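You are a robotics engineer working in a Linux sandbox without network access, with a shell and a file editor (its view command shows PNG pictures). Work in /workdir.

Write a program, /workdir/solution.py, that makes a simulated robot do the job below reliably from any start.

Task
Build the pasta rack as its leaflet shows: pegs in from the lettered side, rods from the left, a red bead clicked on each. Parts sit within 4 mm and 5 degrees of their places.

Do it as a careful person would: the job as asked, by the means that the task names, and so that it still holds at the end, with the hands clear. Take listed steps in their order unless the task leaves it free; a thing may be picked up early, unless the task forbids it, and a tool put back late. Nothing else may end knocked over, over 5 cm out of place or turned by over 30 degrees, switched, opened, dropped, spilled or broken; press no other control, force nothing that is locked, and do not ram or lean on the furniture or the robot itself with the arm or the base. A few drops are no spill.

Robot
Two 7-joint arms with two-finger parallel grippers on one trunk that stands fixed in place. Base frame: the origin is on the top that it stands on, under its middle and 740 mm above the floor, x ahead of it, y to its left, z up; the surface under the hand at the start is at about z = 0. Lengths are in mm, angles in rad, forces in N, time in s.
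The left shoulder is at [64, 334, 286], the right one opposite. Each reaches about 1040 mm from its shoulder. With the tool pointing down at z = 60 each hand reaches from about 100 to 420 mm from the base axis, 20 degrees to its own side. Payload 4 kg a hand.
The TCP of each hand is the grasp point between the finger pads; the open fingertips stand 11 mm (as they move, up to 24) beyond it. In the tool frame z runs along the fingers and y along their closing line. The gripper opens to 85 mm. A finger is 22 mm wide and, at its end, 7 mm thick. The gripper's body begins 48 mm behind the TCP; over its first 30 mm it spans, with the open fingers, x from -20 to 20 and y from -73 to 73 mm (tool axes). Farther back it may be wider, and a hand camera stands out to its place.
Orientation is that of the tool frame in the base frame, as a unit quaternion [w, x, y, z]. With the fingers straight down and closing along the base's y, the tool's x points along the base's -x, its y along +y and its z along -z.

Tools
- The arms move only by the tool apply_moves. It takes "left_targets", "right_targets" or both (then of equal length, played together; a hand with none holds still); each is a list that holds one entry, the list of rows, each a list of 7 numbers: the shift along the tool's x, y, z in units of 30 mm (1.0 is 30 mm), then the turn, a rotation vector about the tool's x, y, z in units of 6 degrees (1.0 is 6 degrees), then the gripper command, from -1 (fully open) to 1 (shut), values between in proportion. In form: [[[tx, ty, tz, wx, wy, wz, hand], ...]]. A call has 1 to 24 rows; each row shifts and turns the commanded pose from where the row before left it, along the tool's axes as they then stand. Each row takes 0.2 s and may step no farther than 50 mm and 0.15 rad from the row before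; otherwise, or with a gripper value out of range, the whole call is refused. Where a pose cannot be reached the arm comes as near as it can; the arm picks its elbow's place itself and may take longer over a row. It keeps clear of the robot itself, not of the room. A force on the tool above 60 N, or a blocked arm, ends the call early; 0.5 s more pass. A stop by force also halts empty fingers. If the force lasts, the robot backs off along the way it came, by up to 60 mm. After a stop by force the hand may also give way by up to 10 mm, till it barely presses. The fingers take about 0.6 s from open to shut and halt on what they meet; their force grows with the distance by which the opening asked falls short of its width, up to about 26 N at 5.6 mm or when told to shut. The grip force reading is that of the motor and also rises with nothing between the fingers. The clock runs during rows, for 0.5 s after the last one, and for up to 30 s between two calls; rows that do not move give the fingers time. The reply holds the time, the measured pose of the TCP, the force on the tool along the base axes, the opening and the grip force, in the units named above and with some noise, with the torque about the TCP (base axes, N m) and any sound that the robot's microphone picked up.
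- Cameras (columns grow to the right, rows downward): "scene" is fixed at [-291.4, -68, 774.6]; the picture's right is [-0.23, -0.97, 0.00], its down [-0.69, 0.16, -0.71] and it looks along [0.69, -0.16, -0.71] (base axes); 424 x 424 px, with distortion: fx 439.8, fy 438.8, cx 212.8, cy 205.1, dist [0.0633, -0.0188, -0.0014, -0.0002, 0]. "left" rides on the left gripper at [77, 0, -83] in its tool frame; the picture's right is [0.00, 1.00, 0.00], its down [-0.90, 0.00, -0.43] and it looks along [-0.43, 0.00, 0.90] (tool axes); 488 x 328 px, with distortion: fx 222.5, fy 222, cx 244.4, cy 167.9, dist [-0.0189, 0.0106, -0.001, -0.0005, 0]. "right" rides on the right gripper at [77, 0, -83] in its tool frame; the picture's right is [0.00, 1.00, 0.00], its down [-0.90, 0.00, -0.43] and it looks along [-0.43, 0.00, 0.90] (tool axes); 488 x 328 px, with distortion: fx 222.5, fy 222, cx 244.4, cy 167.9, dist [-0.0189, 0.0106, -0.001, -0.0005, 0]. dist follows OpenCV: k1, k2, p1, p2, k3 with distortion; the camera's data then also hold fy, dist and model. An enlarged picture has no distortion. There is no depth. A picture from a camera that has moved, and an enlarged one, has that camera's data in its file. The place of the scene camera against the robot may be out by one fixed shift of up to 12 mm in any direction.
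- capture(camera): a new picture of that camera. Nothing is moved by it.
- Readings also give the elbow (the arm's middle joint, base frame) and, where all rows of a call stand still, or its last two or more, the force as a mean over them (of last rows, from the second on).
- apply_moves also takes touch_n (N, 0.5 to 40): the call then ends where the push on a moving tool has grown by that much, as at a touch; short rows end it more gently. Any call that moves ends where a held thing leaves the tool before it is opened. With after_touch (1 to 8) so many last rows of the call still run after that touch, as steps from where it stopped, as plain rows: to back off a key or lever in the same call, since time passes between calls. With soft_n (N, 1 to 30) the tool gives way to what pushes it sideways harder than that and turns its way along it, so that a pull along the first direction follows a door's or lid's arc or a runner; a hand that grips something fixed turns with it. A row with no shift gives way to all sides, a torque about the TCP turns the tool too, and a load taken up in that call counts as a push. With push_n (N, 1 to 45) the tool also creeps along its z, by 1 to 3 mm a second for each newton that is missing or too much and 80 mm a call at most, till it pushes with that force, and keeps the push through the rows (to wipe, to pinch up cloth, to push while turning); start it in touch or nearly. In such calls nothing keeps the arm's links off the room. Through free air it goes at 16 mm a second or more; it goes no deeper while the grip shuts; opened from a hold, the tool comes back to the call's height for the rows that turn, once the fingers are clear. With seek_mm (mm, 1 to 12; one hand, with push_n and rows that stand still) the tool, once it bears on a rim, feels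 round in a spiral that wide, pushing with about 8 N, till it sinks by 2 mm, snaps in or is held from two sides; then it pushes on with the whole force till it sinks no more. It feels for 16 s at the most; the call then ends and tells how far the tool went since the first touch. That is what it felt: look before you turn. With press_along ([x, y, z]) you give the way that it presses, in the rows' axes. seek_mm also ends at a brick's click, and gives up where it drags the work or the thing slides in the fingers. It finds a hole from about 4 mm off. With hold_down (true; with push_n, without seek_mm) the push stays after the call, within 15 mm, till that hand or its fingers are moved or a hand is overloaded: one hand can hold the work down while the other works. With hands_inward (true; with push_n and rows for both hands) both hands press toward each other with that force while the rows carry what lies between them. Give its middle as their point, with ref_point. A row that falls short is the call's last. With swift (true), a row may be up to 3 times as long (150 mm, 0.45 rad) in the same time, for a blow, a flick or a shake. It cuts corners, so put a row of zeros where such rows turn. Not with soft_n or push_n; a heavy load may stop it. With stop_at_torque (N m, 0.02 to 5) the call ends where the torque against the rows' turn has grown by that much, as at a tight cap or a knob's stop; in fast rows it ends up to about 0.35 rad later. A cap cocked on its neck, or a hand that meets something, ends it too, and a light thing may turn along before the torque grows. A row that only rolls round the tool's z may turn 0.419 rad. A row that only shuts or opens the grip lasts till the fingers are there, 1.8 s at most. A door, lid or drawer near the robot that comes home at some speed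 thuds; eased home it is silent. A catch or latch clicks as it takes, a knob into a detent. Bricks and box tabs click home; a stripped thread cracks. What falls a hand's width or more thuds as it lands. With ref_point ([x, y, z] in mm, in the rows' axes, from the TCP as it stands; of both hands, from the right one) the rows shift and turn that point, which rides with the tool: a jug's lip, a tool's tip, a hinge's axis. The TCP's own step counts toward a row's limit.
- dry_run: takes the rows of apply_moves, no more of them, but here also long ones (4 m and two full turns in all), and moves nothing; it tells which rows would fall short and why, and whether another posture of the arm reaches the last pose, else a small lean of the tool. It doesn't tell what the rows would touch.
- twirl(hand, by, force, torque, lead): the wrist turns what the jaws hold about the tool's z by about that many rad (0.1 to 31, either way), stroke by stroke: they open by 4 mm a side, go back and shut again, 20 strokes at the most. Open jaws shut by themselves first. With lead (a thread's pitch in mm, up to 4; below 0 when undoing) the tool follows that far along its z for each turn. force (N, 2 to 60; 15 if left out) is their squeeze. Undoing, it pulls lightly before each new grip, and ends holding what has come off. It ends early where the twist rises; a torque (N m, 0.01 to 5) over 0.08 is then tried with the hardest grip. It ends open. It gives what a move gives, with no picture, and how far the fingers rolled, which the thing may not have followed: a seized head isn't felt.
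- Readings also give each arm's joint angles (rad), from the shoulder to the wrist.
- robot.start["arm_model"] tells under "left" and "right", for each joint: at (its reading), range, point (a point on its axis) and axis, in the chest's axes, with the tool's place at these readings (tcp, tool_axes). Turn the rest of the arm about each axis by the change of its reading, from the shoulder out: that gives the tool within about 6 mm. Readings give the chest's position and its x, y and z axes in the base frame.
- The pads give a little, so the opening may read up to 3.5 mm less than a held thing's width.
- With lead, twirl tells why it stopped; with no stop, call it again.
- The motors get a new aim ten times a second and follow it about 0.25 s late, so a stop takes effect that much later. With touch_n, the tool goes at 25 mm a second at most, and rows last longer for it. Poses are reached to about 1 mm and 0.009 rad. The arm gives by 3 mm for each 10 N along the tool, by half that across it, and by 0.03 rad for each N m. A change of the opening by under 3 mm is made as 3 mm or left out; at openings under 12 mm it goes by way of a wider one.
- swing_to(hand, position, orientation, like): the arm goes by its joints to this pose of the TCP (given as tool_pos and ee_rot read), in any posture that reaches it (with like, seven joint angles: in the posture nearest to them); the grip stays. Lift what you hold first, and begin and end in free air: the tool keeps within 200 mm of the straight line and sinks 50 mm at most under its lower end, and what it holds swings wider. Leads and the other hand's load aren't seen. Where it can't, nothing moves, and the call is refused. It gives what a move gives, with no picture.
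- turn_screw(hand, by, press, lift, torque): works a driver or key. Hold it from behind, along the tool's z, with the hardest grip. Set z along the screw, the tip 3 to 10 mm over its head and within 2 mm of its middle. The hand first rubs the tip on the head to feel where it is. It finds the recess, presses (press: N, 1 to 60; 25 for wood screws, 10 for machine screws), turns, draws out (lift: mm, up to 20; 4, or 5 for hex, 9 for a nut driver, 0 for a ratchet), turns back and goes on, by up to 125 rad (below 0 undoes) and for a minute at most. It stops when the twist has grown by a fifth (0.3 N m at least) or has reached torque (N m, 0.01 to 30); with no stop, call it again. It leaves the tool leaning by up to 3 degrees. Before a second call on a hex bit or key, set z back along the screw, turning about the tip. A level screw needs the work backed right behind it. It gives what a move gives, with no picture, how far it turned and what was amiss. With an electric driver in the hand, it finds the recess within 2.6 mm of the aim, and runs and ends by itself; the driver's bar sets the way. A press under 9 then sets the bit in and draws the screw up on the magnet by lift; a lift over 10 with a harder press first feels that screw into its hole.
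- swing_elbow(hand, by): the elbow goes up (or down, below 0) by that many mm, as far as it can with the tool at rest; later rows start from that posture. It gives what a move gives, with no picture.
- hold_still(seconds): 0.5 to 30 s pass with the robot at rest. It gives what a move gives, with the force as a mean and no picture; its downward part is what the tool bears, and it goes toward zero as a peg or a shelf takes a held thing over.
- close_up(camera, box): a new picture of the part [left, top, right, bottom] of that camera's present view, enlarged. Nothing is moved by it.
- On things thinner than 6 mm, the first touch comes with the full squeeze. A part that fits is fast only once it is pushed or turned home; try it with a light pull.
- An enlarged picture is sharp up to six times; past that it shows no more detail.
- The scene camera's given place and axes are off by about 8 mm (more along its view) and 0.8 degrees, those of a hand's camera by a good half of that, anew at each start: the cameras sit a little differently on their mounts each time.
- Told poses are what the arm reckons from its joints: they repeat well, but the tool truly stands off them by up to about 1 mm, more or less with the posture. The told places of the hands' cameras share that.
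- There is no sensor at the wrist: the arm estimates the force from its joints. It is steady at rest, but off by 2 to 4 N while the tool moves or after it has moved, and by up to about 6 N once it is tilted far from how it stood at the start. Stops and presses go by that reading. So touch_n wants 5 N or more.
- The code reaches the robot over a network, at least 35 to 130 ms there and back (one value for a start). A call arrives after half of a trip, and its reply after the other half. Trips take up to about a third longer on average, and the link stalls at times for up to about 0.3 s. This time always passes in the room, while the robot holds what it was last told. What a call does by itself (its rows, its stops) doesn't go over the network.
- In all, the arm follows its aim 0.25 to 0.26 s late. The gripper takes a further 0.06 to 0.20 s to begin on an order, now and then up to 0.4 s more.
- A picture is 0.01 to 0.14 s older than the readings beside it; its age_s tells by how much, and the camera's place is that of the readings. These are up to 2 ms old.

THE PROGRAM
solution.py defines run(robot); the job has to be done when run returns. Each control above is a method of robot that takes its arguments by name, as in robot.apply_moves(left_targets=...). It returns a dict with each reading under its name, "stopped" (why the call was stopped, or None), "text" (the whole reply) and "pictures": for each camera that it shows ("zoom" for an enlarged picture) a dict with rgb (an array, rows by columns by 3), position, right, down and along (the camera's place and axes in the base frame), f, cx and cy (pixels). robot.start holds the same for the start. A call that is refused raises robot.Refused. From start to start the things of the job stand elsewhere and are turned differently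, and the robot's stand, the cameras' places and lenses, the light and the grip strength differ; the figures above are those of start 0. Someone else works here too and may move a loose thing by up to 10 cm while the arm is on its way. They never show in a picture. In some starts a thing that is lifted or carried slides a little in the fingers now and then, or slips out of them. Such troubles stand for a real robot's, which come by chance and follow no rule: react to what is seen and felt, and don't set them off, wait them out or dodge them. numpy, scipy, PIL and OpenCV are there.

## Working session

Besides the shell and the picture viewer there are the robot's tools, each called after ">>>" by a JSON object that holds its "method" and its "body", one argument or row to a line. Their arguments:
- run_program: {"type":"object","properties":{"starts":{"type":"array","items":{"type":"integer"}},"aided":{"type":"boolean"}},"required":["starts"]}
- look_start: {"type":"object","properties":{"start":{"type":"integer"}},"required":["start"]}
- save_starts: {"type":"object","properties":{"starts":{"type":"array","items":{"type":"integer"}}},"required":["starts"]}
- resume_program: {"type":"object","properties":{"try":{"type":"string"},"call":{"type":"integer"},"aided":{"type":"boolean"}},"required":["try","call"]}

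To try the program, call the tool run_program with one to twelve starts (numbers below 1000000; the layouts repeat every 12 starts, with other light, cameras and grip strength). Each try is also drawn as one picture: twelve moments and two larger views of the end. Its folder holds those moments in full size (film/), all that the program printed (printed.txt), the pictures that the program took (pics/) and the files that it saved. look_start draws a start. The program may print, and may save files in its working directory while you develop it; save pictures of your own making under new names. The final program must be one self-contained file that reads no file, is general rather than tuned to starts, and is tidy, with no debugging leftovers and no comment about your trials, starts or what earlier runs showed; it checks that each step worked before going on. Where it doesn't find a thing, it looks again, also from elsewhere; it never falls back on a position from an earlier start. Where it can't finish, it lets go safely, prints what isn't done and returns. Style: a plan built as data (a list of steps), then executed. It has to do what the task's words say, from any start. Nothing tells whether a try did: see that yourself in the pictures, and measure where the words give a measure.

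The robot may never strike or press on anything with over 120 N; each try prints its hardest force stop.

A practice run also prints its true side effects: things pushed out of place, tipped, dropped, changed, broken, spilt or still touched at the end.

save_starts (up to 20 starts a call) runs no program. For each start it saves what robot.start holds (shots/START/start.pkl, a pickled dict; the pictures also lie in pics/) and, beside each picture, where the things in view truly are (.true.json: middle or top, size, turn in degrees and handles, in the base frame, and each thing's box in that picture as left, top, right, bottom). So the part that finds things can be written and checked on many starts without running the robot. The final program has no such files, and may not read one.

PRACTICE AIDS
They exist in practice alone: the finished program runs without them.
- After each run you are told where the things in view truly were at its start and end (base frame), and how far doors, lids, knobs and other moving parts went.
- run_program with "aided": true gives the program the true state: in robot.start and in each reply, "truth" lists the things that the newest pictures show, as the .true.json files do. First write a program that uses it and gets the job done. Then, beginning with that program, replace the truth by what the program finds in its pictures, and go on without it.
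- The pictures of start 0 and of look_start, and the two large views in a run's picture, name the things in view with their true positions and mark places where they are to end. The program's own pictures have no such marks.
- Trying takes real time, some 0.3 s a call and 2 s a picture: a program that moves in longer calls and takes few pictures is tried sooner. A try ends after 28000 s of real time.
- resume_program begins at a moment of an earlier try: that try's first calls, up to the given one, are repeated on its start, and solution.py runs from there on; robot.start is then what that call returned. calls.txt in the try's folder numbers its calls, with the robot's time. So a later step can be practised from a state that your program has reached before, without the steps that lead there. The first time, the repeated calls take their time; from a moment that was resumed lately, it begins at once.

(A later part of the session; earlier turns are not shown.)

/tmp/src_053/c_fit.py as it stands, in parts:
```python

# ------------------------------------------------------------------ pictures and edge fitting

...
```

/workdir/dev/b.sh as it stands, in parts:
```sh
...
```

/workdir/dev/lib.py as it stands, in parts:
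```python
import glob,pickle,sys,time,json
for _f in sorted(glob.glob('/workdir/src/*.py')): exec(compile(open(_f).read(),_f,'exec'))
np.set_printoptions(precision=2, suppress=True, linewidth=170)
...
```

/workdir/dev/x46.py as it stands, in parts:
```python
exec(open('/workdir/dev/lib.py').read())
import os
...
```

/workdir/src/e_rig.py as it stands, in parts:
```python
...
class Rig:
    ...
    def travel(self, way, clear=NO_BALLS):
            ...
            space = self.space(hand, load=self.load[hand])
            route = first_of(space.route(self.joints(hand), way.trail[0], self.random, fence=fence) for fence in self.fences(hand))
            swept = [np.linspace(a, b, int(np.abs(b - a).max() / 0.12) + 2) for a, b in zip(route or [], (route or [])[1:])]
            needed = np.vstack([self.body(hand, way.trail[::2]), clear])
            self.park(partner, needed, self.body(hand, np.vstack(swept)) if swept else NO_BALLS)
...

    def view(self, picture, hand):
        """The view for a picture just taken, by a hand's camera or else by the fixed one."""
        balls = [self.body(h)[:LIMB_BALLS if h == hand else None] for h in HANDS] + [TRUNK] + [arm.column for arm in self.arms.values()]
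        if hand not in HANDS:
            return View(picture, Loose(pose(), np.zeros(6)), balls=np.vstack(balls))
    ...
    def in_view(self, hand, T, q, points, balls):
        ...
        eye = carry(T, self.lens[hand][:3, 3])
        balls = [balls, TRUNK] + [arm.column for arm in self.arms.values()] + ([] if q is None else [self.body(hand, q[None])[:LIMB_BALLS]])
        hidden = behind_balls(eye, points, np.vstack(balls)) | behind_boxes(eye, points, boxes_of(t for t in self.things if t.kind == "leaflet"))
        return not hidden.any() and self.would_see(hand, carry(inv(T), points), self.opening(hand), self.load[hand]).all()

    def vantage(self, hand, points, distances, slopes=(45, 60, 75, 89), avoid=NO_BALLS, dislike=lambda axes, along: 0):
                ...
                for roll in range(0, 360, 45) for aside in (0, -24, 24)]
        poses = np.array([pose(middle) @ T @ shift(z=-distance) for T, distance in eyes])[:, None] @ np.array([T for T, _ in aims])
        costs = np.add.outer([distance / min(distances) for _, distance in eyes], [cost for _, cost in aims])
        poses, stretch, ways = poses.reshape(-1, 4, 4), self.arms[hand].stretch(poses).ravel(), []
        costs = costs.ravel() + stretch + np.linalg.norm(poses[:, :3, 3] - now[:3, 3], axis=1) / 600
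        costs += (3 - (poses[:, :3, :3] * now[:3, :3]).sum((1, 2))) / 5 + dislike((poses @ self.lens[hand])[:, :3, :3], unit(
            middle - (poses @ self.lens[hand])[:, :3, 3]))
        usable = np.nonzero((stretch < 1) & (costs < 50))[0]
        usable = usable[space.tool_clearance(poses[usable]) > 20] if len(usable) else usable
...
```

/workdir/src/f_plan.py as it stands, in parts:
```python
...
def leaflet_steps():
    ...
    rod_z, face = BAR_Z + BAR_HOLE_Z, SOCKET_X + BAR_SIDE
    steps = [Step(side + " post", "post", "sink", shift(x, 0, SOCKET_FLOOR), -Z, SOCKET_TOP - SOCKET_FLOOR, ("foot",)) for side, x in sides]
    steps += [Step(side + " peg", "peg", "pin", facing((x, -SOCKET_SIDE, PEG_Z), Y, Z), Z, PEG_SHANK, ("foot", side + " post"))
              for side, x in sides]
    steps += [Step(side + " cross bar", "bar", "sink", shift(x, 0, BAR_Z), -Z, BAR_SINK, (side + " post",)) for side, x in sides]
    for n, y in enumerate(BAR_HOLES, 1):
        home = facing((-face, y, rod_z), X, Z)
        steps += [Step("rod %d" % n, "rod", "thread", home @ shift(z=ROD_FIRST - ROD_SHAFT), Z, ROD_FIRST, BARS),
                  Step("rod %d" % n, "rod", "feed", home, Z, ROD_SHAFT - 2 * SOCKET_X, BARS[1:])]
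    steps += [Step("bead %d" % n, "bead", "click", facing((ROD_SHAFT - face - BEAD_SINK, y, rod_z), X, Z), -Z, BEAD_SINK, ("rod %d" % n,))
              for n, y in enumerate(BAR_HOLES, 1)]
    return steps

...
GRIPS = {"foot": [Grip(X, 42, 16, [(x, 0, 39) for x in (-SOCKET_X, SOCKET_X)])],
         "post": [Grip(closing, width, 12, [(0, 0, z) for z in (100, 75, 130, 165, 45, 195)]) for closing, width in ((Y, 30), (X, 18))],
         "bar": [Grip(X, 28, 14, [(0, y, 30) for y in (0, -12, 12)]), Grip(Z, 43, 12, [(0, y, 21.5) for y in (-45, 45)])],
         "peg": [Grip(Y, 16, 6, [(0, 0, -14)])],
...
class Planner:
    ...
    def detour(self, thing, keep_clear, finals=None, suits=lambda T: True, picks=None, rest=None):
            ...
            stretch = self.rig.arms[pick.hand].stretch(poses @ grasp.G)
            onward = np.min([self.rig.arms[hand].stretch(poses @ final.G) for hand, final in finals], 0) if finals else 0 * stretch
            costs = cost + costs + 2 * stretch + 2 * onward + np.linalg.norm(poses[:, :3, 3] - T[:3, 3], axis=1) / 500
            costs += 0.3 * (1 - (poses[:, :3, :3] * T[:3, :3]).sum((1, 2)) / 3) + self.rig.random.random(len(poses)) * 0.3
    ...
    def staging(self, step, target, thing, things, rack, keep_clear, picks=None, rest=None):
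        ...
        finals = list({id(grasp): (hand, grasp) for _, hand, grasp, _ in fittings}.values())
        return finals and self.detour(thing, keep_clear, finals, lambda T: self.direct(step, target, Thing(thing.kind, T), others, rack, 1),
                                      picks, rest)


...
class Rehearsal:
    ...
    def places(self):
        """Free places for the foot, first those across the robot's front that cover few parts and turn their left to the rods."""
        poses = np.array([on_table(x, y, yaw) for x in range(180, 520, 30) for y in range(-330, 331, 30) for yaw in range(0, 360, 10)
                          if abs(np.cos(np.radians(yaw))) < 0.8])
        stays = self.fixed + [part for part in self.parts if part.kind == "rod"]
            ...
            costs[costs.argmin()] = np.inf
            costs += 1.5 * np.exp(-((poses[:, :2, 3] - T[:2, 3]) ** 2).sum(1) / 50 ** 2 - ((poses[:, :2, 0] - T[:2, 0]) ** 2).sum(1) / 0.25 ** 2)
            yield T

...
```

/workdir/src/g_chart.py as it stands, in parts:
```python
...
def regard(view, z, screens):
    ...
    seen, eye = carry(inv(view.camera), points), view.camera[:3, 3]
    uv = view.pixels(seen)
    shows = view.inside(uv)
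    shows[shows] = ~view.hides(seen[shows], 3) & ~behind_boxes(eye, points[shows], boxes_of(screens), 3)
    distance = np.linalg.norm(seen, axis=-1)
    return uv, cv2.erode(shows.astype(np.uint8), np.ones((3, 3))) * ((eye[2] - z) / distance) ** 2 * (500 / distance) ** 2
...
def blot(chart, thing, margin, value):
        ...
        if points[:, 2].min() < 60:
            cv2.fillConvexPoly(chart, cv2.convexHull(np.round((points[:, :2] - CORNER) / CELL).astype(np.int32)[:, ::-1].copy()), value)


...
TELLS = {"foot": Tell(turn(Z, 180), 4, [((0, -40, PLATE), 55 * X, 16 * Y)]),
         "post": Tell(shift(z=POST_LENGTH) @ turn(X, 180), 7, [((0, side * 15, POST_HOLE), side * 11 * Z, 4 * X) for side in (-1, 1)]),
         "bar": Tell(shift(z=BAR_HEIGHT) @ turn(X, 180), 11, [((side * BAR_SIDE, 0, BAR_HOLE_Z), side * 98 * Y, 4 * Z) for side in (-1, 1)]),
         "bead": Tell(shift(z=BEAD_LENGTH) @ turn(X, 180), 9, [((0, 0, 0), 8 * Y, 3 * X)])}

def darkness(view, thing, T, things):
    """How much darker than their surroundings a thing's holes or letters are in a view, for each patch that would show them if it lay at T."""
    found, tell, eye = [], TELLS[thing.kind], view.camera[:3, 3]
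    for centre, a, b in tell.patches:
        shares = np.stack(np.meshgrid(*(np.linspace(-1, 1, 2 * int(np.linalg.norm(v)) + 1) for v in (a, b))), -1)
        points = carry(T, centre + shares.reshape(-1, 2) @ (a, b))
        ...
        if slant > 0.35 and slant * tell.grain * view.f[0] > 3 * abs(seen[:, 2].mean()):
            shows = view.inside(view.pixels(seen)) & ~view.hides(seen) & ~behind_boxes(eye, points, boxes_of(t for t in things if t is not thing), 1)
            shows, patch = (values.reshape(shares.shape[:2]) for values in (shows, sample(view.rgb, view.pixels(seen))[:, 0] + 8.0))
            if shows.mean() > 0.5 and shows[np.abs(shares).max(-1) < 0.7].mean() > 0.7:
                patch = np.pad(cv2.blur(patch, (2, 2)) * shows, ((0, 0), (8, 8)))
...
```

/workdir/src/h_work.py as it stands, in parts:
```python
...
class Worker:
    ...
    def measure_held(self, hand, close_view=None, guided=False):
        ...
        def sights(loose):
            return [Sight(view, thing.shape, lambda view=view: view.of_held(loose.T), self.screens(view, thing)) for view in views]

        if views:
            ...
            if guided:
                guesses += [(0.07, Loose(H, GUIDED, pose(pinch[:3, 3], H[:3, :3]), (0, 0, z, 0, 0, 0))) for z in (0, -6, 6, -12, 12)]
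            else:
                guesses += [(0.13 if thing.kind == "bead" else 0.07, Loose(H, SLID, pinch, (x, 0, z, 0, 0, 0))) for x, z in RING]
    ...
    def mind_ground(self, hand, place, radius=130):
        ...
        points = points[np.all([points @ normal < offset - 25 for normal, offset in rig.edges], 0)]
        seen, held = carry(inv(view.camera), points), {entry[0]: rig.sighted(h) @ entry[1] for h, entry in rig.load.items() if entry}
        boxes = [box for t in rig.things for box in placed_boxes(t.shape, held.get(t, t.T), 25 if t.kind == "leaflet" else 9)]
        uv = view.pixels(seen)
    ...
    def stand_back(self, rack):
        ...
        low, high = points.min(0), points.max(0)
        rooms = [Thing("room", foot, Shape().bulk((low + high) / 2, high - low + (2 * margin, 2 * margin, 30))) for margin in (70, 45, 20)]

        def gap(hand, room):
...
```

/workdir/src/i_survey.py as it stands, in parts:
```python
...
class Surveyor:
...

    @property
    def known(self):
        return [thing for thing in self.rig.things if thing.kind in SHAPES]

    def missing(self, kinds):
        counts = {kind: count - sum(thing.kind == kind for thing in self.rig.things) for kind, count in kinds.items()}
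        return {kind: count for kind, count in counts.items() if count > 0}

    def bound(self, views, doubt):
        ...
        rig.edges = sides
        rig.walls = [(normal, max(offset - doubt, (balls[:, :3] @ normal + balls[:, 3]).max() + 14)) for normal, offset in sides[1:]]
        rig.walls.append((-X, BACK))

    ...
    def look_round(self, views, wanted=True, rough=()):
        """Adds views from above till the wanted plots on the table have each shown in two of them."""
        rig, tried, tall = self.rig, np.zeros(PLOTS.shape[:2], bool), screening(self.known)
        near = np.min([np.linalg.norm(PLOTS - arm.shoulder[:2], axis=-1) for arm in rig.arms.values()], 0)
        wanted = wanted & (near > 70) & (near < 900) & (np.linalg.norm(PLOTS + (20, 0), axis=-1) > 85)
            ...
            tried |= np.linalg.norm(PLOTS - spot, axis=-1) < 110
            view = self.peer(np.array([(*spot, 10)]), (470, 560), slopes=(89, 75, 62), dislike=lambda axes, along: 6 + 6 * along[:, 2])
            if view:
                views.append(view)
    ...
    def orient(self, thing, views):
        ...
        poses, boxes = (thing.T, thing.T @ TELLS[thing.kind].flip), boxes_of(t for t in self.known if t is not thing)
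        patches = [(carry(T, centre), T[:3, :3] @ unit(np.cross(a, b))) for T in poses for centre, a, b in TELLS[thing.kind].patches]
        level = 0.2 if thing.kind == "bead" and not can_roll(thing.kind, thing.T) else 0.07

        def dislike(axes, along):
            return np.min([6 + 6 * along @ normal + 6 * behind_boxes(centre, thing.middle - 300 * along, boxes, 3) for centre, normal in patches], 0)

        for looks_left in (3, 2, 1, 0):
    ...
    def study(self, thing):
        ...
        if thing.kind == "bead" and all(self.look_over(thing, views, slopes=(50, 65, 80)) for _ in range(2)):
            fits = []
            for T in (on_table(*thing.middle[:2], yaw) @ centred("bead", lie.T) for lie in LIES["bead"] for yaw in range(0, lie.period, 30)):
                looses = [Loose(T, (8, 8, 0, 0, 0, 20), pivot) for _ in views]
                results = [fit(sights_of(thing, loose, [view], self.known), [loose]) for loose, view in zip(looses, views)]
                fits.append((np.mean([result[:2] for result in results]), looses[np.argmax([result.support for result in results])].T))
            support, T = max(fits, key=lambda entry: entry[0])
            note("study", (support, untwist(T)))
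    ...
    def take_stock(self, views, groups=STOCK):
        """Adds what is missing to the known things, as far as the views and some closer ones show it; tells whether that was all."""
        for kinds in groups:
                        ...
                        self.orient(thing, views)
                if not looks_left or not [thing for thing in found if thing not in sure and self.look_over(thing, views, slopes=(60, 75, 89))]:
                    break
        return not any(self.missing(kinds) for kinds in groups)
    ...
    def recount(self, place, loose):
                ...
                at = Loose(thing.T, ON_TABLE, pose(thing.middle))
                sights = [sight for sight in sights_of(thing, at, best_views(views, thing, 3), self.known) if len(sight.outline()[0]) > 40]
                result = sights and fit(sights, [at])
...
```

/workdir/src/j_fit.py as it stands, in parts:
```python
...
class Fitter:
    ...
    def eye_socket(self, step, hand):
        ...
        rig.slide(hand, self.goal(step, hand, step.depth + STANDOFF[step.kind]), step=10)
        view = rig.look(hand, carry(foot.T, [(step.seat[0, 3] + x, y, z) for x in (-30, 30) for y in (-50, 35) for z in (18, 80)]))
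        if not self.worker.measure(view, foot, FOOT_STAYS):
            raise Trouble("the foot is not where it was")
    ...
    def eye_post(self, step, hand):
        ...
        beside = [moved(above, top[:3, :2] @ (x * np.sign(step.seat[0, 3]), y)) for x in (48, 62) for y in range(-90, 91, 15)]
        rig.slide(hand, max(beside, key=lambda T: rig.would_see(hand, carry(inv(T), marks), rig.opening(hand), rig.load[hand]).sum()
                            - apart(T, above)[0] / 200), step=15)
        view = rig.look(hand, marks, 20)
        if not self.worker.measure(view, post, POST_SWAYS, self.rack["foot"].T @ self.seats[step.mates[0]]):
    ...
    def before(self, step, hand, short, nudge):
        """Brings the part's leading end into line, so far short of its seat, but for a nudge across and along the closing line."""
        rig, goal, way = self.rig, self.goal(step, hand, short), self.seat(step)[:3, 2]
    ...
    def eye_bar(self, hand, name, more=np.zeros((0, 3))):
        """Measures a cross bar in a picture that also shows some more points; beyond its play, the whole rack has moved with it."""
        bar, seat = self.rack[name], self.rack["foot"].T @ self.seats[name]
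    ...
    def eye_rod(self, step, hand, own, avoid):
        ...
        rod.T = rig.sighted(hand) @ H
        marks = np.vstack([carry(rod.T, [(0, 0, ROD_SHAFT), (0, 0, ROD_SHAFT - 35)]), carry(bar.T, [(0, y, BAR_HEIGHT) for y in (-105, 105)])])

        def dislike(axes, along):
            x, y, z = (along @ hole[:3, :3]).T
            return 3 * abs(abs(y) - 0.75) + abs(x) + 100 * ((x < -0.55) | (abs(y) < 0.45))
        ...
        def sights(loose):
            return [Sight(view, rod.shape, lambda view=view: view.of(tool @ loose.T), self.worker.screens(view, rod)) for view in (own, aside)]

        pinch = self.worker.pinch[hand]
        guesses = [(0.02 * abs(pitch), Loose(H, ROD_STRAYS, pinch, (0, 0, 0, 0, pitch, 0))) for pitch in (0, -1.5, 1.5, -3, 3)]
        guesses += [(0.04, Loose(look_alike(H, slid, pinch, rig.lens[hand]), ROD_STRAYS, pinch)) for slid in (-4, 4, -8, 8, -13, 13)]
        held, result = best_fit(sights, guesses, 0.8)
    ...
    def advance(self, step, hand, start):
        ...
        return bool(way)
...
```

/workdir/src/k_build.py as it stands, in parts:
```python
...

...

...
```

```bash
cd /workdir && rm -rf /tmp/src_pre && cp -r src /tmp/src_pre && grep -n "def heading" -B1 -A4 src/a_geometry.py; grep -n "def project" -B1 -A8 src/*.py; grep -n "heading(\|project(" dev/notes.py dev/y2.py dev/proto.py dev/mo.py | cut -c1-80; python - <<'EOF'
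import sys; sys.path.insert(0,'/workdir/dev')
from ed import *
E='e_rig.py'
rep(E,'''            route = first_of(space.route(self.joints(hand), way.trail[0], self.random, fence=fence) for fence in self.fences(hand))
''','''            route = first_of(space.route(self.joints(hand), way.trail[0], self.random, fence=fence)
                             for fence in self.fences(hand))
''')
rep(E,'''    def view(self, picture, hand):
''','''    @property
    def frame(self):
        """The balls that fill the robot's fixed parts."""
        return np.vstack([TRUNK, *(arm.column for arm in self.arms.values())])

    def view(self, picture, hand):
''')
rep(E,'''for h in HANDS] + [TRUNK] + [arm.column for arm in self.arms.values()]
''','''for h in HANDS] + [self.frame]
''')
rep(E,'''        balls = [balls, TRUNK] + [arm.column for arm in self.arms.values()] + ([] if q is None else [self.body(hand, q[None])[:LIMB_BALLS]])
        hidden = behind_balls(eye, points, np.vstack(balls)) | behind_boxes(eye, points, boxes_of(t for t in self.things if t.kind == "leaflet"))
''','''        balls = np.vstack([balls, self.frame, NO_BALLS if q is None else self.body(hand, q[None])[:LIMB_BALLS]])
        boxes = boxes_of(thing for thing in self.things if thing.kind == "leaflet")
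        hidden = behind_balls(eye, points, balls) | behind_boxes(eye, points, boxes)
''')
rep(E,'''        poses = np.array([pose(middle) @ T @ shift(z=-distance) for T, distance in eyes])[:, None] @ np.array([T for T, _ in aims])
''','''        stations = np.array([pose(middle) @ T @ shift(z=-distance) for T, distance in eyes])
        poses = stations[:, None] @ np.array([T for T, _ in aims])
''')
rep(E,'''        costs += (3 - (poses[:, :3, :3] * now[:3, :3]).sum((1, 2))) / 5 + dislike((poses @ self.lens[hand])[:, :3, :3], unit(
            middle - (poses @ self.lens[hand])[:, :3, 3]))
''','''        lenses, turned = poses @ self.lens[hand], 3 - (poses[:, :3, :3] * now[:3, :3]).sum((1, 2))
        costs += turned / 5 + dislike(lenses[:, :3, :3], unit(middle - lenses[:, :3, 3]))
''')
P='f_plan.py'
rep(P,'''SOCKET_TOP - SOCKET_FLOOR, ("foot",)) for side, x in sides]''','''SOCKET_TOP - SOCKET_FLOOR, ("foot",))
             for side, x in sides]''')
rep(P,'''    steps += [Step("bead %d" % n, "bead", "click", facing((ROD_SHAFT - face - BEAD_SINK, y, rod_z), X, Z), -Z, BEAD_SINK, ("rod %d" % n,))
              for n, y in enumerate(BAR_HOLES, 1)]
''','''    for n, y in enumerate(BAR_HOLES, 1):
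        home = facing((ROD_SHAFT - face - BEAD_SINK, y, rod_z), X, Z)
        steps += [Step("bead %d" % n, "bead", "click", home, -Z, BEAD_SINK, ("rod %d" % n,))]
''')
rep(P,'''(100, 75, 130, 165, 45, 195)]) for closing''','''(100, 75, 130, 165, 45, 195)])
                  for closing''')
rep(P,'''            onward = np.min([self.rig.arms[hand].stretch(poses @ final.G) for hand, final in finals], 0) if finals else 0 * stretch
''','''            onward = np.min([self.rig.arms[hand].stretch(poses @ final.G) for hand, final in finals], 0) if finals else 0
''')
rep(P,'''        return finals and self.detour(thing, keep_clear, finals, lambda T: self.direct(step, target, Thing(thing.kind, T), others, rack, 1),
                                      picks, rest)
''','''
        def suits(T):
            return self.direct(step, target, Thing(thing.kind, T), others, rack, 1)

        return finals and self.detour(thing, keep_clear, finals, suits, picks, rest)
''')
rep(P,'''for y in range(-330, 331, 30) for yaw in range(0, 360, 10)
                          if abs(''','''for y in range(-330, 331, 30)
                          for yaw in range(0, 360, 10) if abs(''')
rep(P,'''            costs += 1.5 * np.exp(-((poses[:, :2, 3] - T[:2, 3]) ** 2).sum(1) / 50 ** 2 - ((poses[:, :2, 0] - T[:2, 0]) ** 2).sum(1) / 0.25 ** 2)
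''','''            far, turned = (((poses[:, :2, column] - T[:2, column]) ** 2).sum(1) for column in (3, 0))
            costs += 1.5 * np.exp(-far / 50 ** 2 - turned / 0.25 ** 2)
''')
G='g_chart.py'
rep(G,'''            cv2.fillConvexPoly(chart, cv2.convexHull(np.round((points[:, :2] - CORNER) / CELL).astype(np.int32)[:, ::-1].copy()), value)
''','''            cells = np.round((points[:, :2] - CORNER) / CELL).astype(np.int32)
            cv2.fillConvexPoly(chart, cv2.convexHull(cells[:, ::-1].copy()), value)
''')
rep(G,'turn(X, 180), 7, [((0, side','turn(X, 180), 7,\n                      [((0, side')
rep(G,'turn(X, 180), 11, [((side','turn(X, 180), 11,\n                     [((side')
rep(G,'''are in a view, for each patch that would show them if it lay at T."""''','''are in a view.

    There is a figure for each patch that would show them if the thing lay at T.
    """''')
rep(G,'''    for centre, a, b in tell.patches:
''','''    boxes = boxes_of(t for t in things if t is not thing)
    for centre, a, b in tell.patches:
''')
rep(G,'''            shows = view.inside(view.pixels(seen)) & ~view.hides(seen) & ~behind_boxes(eye, points, boxes_of(t for t in things if t is not thing), 1)
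            shows, patch = (values.reshape(shares.shape[:2]) for values in (shows, sample(view.rgb, view.pixels(seen))[:, 0] + 8.0))
''','''            uv = view.pixels(seen)
            shows = view.inside(uv) & ~view.hides(seen) & ~behind_boxes(eye, points, boxes, 1)
            shows, patch = (values.reshape(shares.shape[:2]) for values in (shows, sample(view.rgb, uv)[:, 0] + 8.0))
''')
H='h_work.py'
rep(H,'self.screens(view, thing)) for view in views]','self.screens(view, thing))\n                    for view in views]')
rep(H,'''                guesses += [(0.07, Loose(H, GUIDED, pose(pinch[:3, 3], H[:3, :3]), (0, 0, z, 0, 0, 0))) for z in (0, -6, 6, -12, 12)]
''','''                lengthwise = pose(pinch[:3, 3], H[:3, :3])
                guesses += [(0.07, Loose(H, GUIDED, lengthwise, (0, 0, z, 0, 0, 0))) for z in (0, -6, 6, -12, 12)]
''')
rep(H,'''        seen, held = carry(inv(view.camera), points), {entry[0]: rig.sighted(h) @ entry[1] for h, entry in rig.load.items() if entry}
''','''        held = {entry[0]: rig.sighted(h) @ entry[1] for h, entry in rig.load.items() if entry}
''')
rep(H,'''        uv = view.pixels(seen)
        odd =''','''        seen = carry(inv(view.camera), points)
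        uv = view.pixels(seen)
        odd =''')
rep(H,'2 * margin, 30))) for margin in','2 * margin, 30)))\n                 for margin in')
I='i_survey.py'
rep(I,'.max() + 14)) for normal, offset in sides[1:]]','.max() + 14))\n                     for normal, offset in sides[1:]]')
rep(I,'slopes=(89, 75, 62), dislike=','slopes=(89, 75, 62),\n                             dislike=')
rep(I,'''unit(np.cross(a, b))) for T in poses for centre''','''unit(np.cross(a, b)))
                   for T in poses for centre''')
rep(I,'boxes, 3) for centre, normal in patches], 0)','boxes, 3)\n                           for centre, normal in patches], 0)')
rep(I,'''            fits = []
            for T in (on_table(*thing.middle[:2], yaw) @ centred("bead", lie.T) for lie in LIES["bead"] for yaw in range(0, lie.period, 30)):
''','''            fits, lies = [], [(yaw, centred("bead", lie.T)) for lie in LIES["bead"] for yaw in range(0, lie.period, 30)]
            for T in (on_table(*thing.middle[:2], yaw) @ rest for yaw, rest in lies):
''')
rep(I,'''                fits.append((np.mean([result[:2] for result in results]), looses[np.argmax([result.support for result in results])].T))
''','''                best = looses[np.argmax([result.support for result in results])]
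                fits.append((np.mean([result[:2] for result in results]), best.T))
''')
rep(I,'Adds what is missing to the known things, as far as the views and some closer ones show it; tells whether that was all.','Adds the missing things that the views and some closer ones show; tells whether that was all.')
rep(I,'''                if not looks_left or not [thing for thing in found if thing not in sure and self.look_over(thing, views, slopes=(60, 75, 89))]:
''','''                doubtful = [thing for thing in found if thing not in sure]
                if not looks_left or not [thing for thing in doubtful if self.look_over(thing, views, slopes=(60, 75, 89))]:
''')
rep(I,'''self.known) if len(sight.outline()[0]) > 40]''','''self.known)
                          if len(sight.outline()[0]) > 40]''')
J='j_fit.py'
rep(J,'''        view = rig.look(hand, carry(foot.T, [(step.seat[0, 3] + x, y, z) for x in (-30, 30) for y in (-50, 35) for z in (18, 80)]))
''','''        socket = [(step.seat[0, 3] + x, y, z) for x in (-30, 30) for y in (-50, 35) for z in (18, 80)]
        view = rig.look(hand, carry(foot.T, socket))
''')
rep(J,'''        rig.slide(hand, max(beside, key=lambda T: rig.would_see(hand, carry(inv(T), marks), rig.opening(hand), rig.load[hand]).sum()
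                            - apart(T, above)[0] / 200), step=15)
''','''
        def worth(T):
            return rig.would_see(hand, carry(inv(T), marks), rig.opening(hand), rig.load[hand]).sum() - apart(T, above)[0] / 200

        rig.slide(hand, max(beside, key=worth), step=15)
''')
rep(J,"Brings the part's leading end into line, so far short of its seat, but for a nudge across and along the closing line.","Brings the part's leading end into line, so far short of its seat, but for a nudge to the sides.")
rep(J,"Measures a cross bar in a picture that also shows some more points; beyond its play, the whole rack has moved with it.","Measures a cross bar in a picture that also shows more points; beyond its play, the rack has moved with it.")
rep(J,'''(0, 0, ROD_SHAFT - 35)]), carry(bar.T''','''(0, 0, ROD_SHAFT - 35)]),
                           carry(bar.T''')
rep(J,'''            x, y, z = (along @ hole[:3, :3]).T''','''            x, y, _ = (along @ hole[:3, :3]).T''')
rep(J,'''self.worker.screens(view, rod)) for view in (own, aside)]''','''self.worker.screens(view, rod))
                    for view in (own, aside)]''')
rep(J,'''ROD_STRAYS, pinch)) for slid in''','''ROD_STRAYS, pinch))
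                    for slid in''')
rep(J,'''Pushes a peg or rod in from 3 mm before its hole; gives None if it went home, else how deep it got before it pushed the rack along."""''','''Pushes a peg or rod in from 3 mm before its hole.

        Gives None if it went home, else how deep it got before it pushed the rack along.
        """''')
rep(J,'''5, 6)}, push_n=20, hold_down=True, press_along''','''5, 6)},
                         push_n=20, hold_down=True, press_along''')
rep(J,"Presses a bead that sits on its rod's tip till it snaps, while the other hand holds its ground; tells whether it did.","Presses a bead on its rod's tip till it snaps, while the other hand holds its ground; tells whether it did.")
rep(J,'''yielded))], 5, 2) for h, sign in''','''yielded))], 5, 2)
                      for h, sign in''')
rep(J,'''        guesses = [(0.15 * (out > CREEP), Loose(hanging(middle, BAR_SIDE + out), (2, 2, 3, 0.6 + 3 * abs(side), 1.2, 0), middle, (0, 0, 0, 3 * side, 0, 0)))
                   for out in range(0, 130, 10) for side in ((0,) if out < step.depth else (0, -1, 1))]
''','''        guesses = [(0.15 * (out > CREEP),
                    Loose(hanging(middle, BAR_SIDE + out), (2, 2, 3, 0.6 + abs(yaw), 1.2, 0), middle, (0, 0, 0, yaw, 0, 0)))
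                   for out in range(0, 130, 10) for yaw in ((0,) if out < step.depth else (0, -3, 3))]
''')
K='k_build.py'
rep(K,'''            if not any(smaller <= group for smaller in freeing) and self.planner.picks(part, [t for t in self.rig.things if t not in group], 1):
''','''            left = [thing for thing in self.rig.things if thing not in group]
            if not any(smaller <= group for smaller in freeing) and self.planner.picks(part, left, 1):
''')
rep(K,'''        rig, planner, rack = self.rig, self.planner, list(self.rack.values())
        for part in parts:
            yield part, planner.staging(step, self.fitter.seat(step), part,''','''        rig, planner, rack, seat = self.rig, self.planner, list(self.rack.values()), self.fitter.seat(step)
        for part in parts:
            yield part, planner.staging(step, seat, part,''')
rep(K,'picks and planner.staging(step, self.fitter.seat(step), part,','picks and planner.staging(step, seat, part,')
rep(K,'''            found = [(*way, part) for part in parts for way in [self.planner.direct(step, target, part, self.rig.things, rack)] if way]
''','''            ways = {part: self.planner.direct(step, target, part, self.rig.things, rack) for part in parts}
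            found = [(*way, part) for part, way in ways.items() if way]
''')
rep(K,"Looks for a part that is nowhere on the table in the step's seat, and takes the step as done if it shows there twice.","Looks in the step's seat for a part that is nowhere else, and takes the step as done if it shows there twice.")
rep(K,"and its steps as not done; a peg that has crept out is pushed back, a rod is to be fed again.","and its steps as not done.\n        A peg that has crept out is pushed back; such a rod is to be fed again.")
rep(K,"Measures the foot anew, keeping well off the rack till it is found; a bare foot that was moved is to be stood up anew.","Measures the foot anew, keeping well off the rack till it is found; a bare foot that was moved is stood up anew.")
rep(K,'''        if self.rack and step.seat is not None and step.name not in self.rack and any(step.kind in self.surveyor.missing(kinds) for kinds in STOCK):
''','''        lacking = any(step.kind in self.surveyor.missing(kinds) for kinds in STOCK)
        if self.rack and step.seat is not None and step.name not in self.rack and lacking:
''')
rep(K,'''        tasks = [lambda: self.let_go(left[0] if left else PLAN[-1])] + [lambda hand=hand: self.rig.park(hand) for hand in HANDS if self.done]
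''','''        tasks = [functools.partial(self.let_go, left[0] if left else PLAN[-1])]
        tasks += [functools.partial(self.rig.park, hand) for hand in HANDS if self.done]
''')
EOF
python dev/strip.py; grep -n "class Thing" -A22 src/*.py | grep -n "eq\|hash\|class"; awk 'length>130' solution.py | wc -l
```

```text
86-
87:def heading(v):
88-    return np.degrees(np.arctan2(v[1], v[0]))
89-
90-
91-def on_table(x, y, yaw, z=0.0):
src/c_fit.py-74-
src/c_fit.py:75:    def project(self, points):
src/c_fit.py-76-        return self.pixels(carry(inv(self.camera), points))
src/c_fit.py-77-
src/c_fit.py-78-    def inside(self, uv, border=2):
src/c_fit.py-79-        return ((uv >= border) & (uv <= np.array([self.width, self.height]) - 1 - border)).all(-1)
src/c_fit.py-80-
src/c_fit.py-81-
src/c_fit.py-82-def sample(image, uv):
src/c_fit.py-83-    uv = np.asarray(uv, np.float32)
dev/notes.py:14:    elif tag=='cand': log('  %s %s mid'%('+' if r[1] else '-',a.
unused def heading
unused def project
unused arg sink {'trail'}
unused arg survey {'step'}
unused arg stand {'step'}
unused arg review {'step'}
unused arg dislike {'axes'}
unused arg dislike {'axes'}
undefined set()
unused attrs set() lines 3171 longest 130
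1:src/b_shapes2.py:74:class Thing:
0
```

```bash
cd /workdir && python - <<'EOF'
import sys; sys.path.insert(0,'/workdir/dev')
from ed import *
rep('a_geometry.py','''def heading(v):
    return np.degrees(np.arctan2(v[1], v[0]))


''','')
rep('c_fit.py','''    def project(self, points):
        return self.pixels(carry(inv(self.camera), points))

''','')
EOF
cat > /tmp/difft.py <<'EOF'
import sys
exec(open('/workdir/dev/lib.py').read().replace('/workdir/src/',sys.argv[1]+'/'))
b=load_ck('053_start121',int(sys.argv[2])); rig=b.rig; pl=b.planner; out=[]
step=b.to_do()[0]; part=b.loose(step.kind)[0]; rack=list(b.rack.values())
w=rig.vantage('left',carry(part.T,corners(part.shape)),(280,350)); print(w and w.poses[0][:3,3],w and w.cost)
d=pl.detour(part,b.keep_clear()); print(d[3][:3,3])
d=pl.staging(step,b.fitter.seat(step),part,rig.things,rack,b.keep_clear()); print(d[3][:3,3])
print([untwist(T)[[0,1,5]] for T in itertools.islice(Rehearsal(pl,b.rack['foot']).places(),4)])
print(len(b.hemming(part)), [s.seat[:3,3] for s in FITTINGS[-2:]], FITTINGS[-1][:3], FITTINGS[-1][5:], len(PLAN))
views=[rig.view(p,c) for c,p in rig.robot.start['pictures'].items()]; print([v.balls.shape for v in views])
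print([[darkness(v,t,t.T,rig.things) for v in views] for t in b.loose('bar')])
print([(round(e[0],3),e[1].middle) for e in candidates('bar',2,views,[t for t in rig.things if t.kind!='bar'],rig.edges)][:3])
print(pl.pressing('left',facing((300,100,250),-Z,X),rig.things).cost)
EOF
ls runs/053_start121/ck | head -4 | tr '\n' ' '; n=$(ls runs/053_start121/ck | sed -n 3p | cut -c1-4 | sed 's/^0*//'); (python /tmp/difft.py /tmp/src_053 $n > /tmp/a.txt 2>&1 &) ; python /tmp/difft.py /workdir/src $n > /tmp/b.txt 2>&1; sleep 5; diff /tmp/a.txt /tmp/b.txt; cut -c1-200 /tmp/b.txt
```

```text
0000.pkl 0093.pkl 0107.pkl 0186.pkl 7c7
<   File "/tmp/src_053/j_fit.py", line 41, in seat
---
>   File "/workdir/src/j_fit.py", line 41, in seat
[394.04 336.   166.88] 3.1217451577096784
[555.01 630.01   0.06]
Traceback (most recent call last):
  File "/tmp/difft.py", line 7, in <module>
    d=pl.staging(step,b.fitter.seat(step),part,rig.things,rack,b.keep_clear()); print(d[3][:3,3])
                      ~~~~~~~~~~~~~^^^^^^
  File "/workdir/src/j_fit.py", line 41, in seat
    nominal = self.rack["foot"].T @ step.seat
              ~~~~~~~~~^^^^^^^^
KeyError: 'foot'
```

```bash
cd /workdir && (python /tmp/difft.py /tmp/src_053 186 > /tmp/a.txt 2>&1 &) ; python /tmp/difft.py /workdir/src 186 > /tmp/b.txt 2>&1; sleep 8; diff /tmp/a.txt /tmp/b.txt; cut -c1-200 /tmp/b.txt; dev/b.sh; rm -rf /tmp/src_059; cp -r src /tmp/src_059
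```

```text
[ 408.14 -105.44  195.51] 4.144644577473389
[ 463.18 -119.96    9.  ]
[ 463.18 -119.96    9.  ]
[array([330.,  60., -90.]), array([300., 120., -90.]), array([390., 120., -90.]), array([360.,   0., -90.])]
0 [array([130.,  44., 263.]), array([130.,  88., 263.])] ('bead 5', 'bead', 'click') (12.0, ('rod 5',)) 24
[(192, 4), (135, 4), (135, 4)]
[[[], [np.float64(0.03877039848197337)], []], [[], [], []]]
[(np.float64(1.71), array([ 393.69, -128.46,   21.5 ])), (np.float64(1.664), array([189.57, -49.36,  21.5 ])), (np.float64(0.211), array([ 627.81, -552.22,   21.5 ]))]
0.7070796354294473
```

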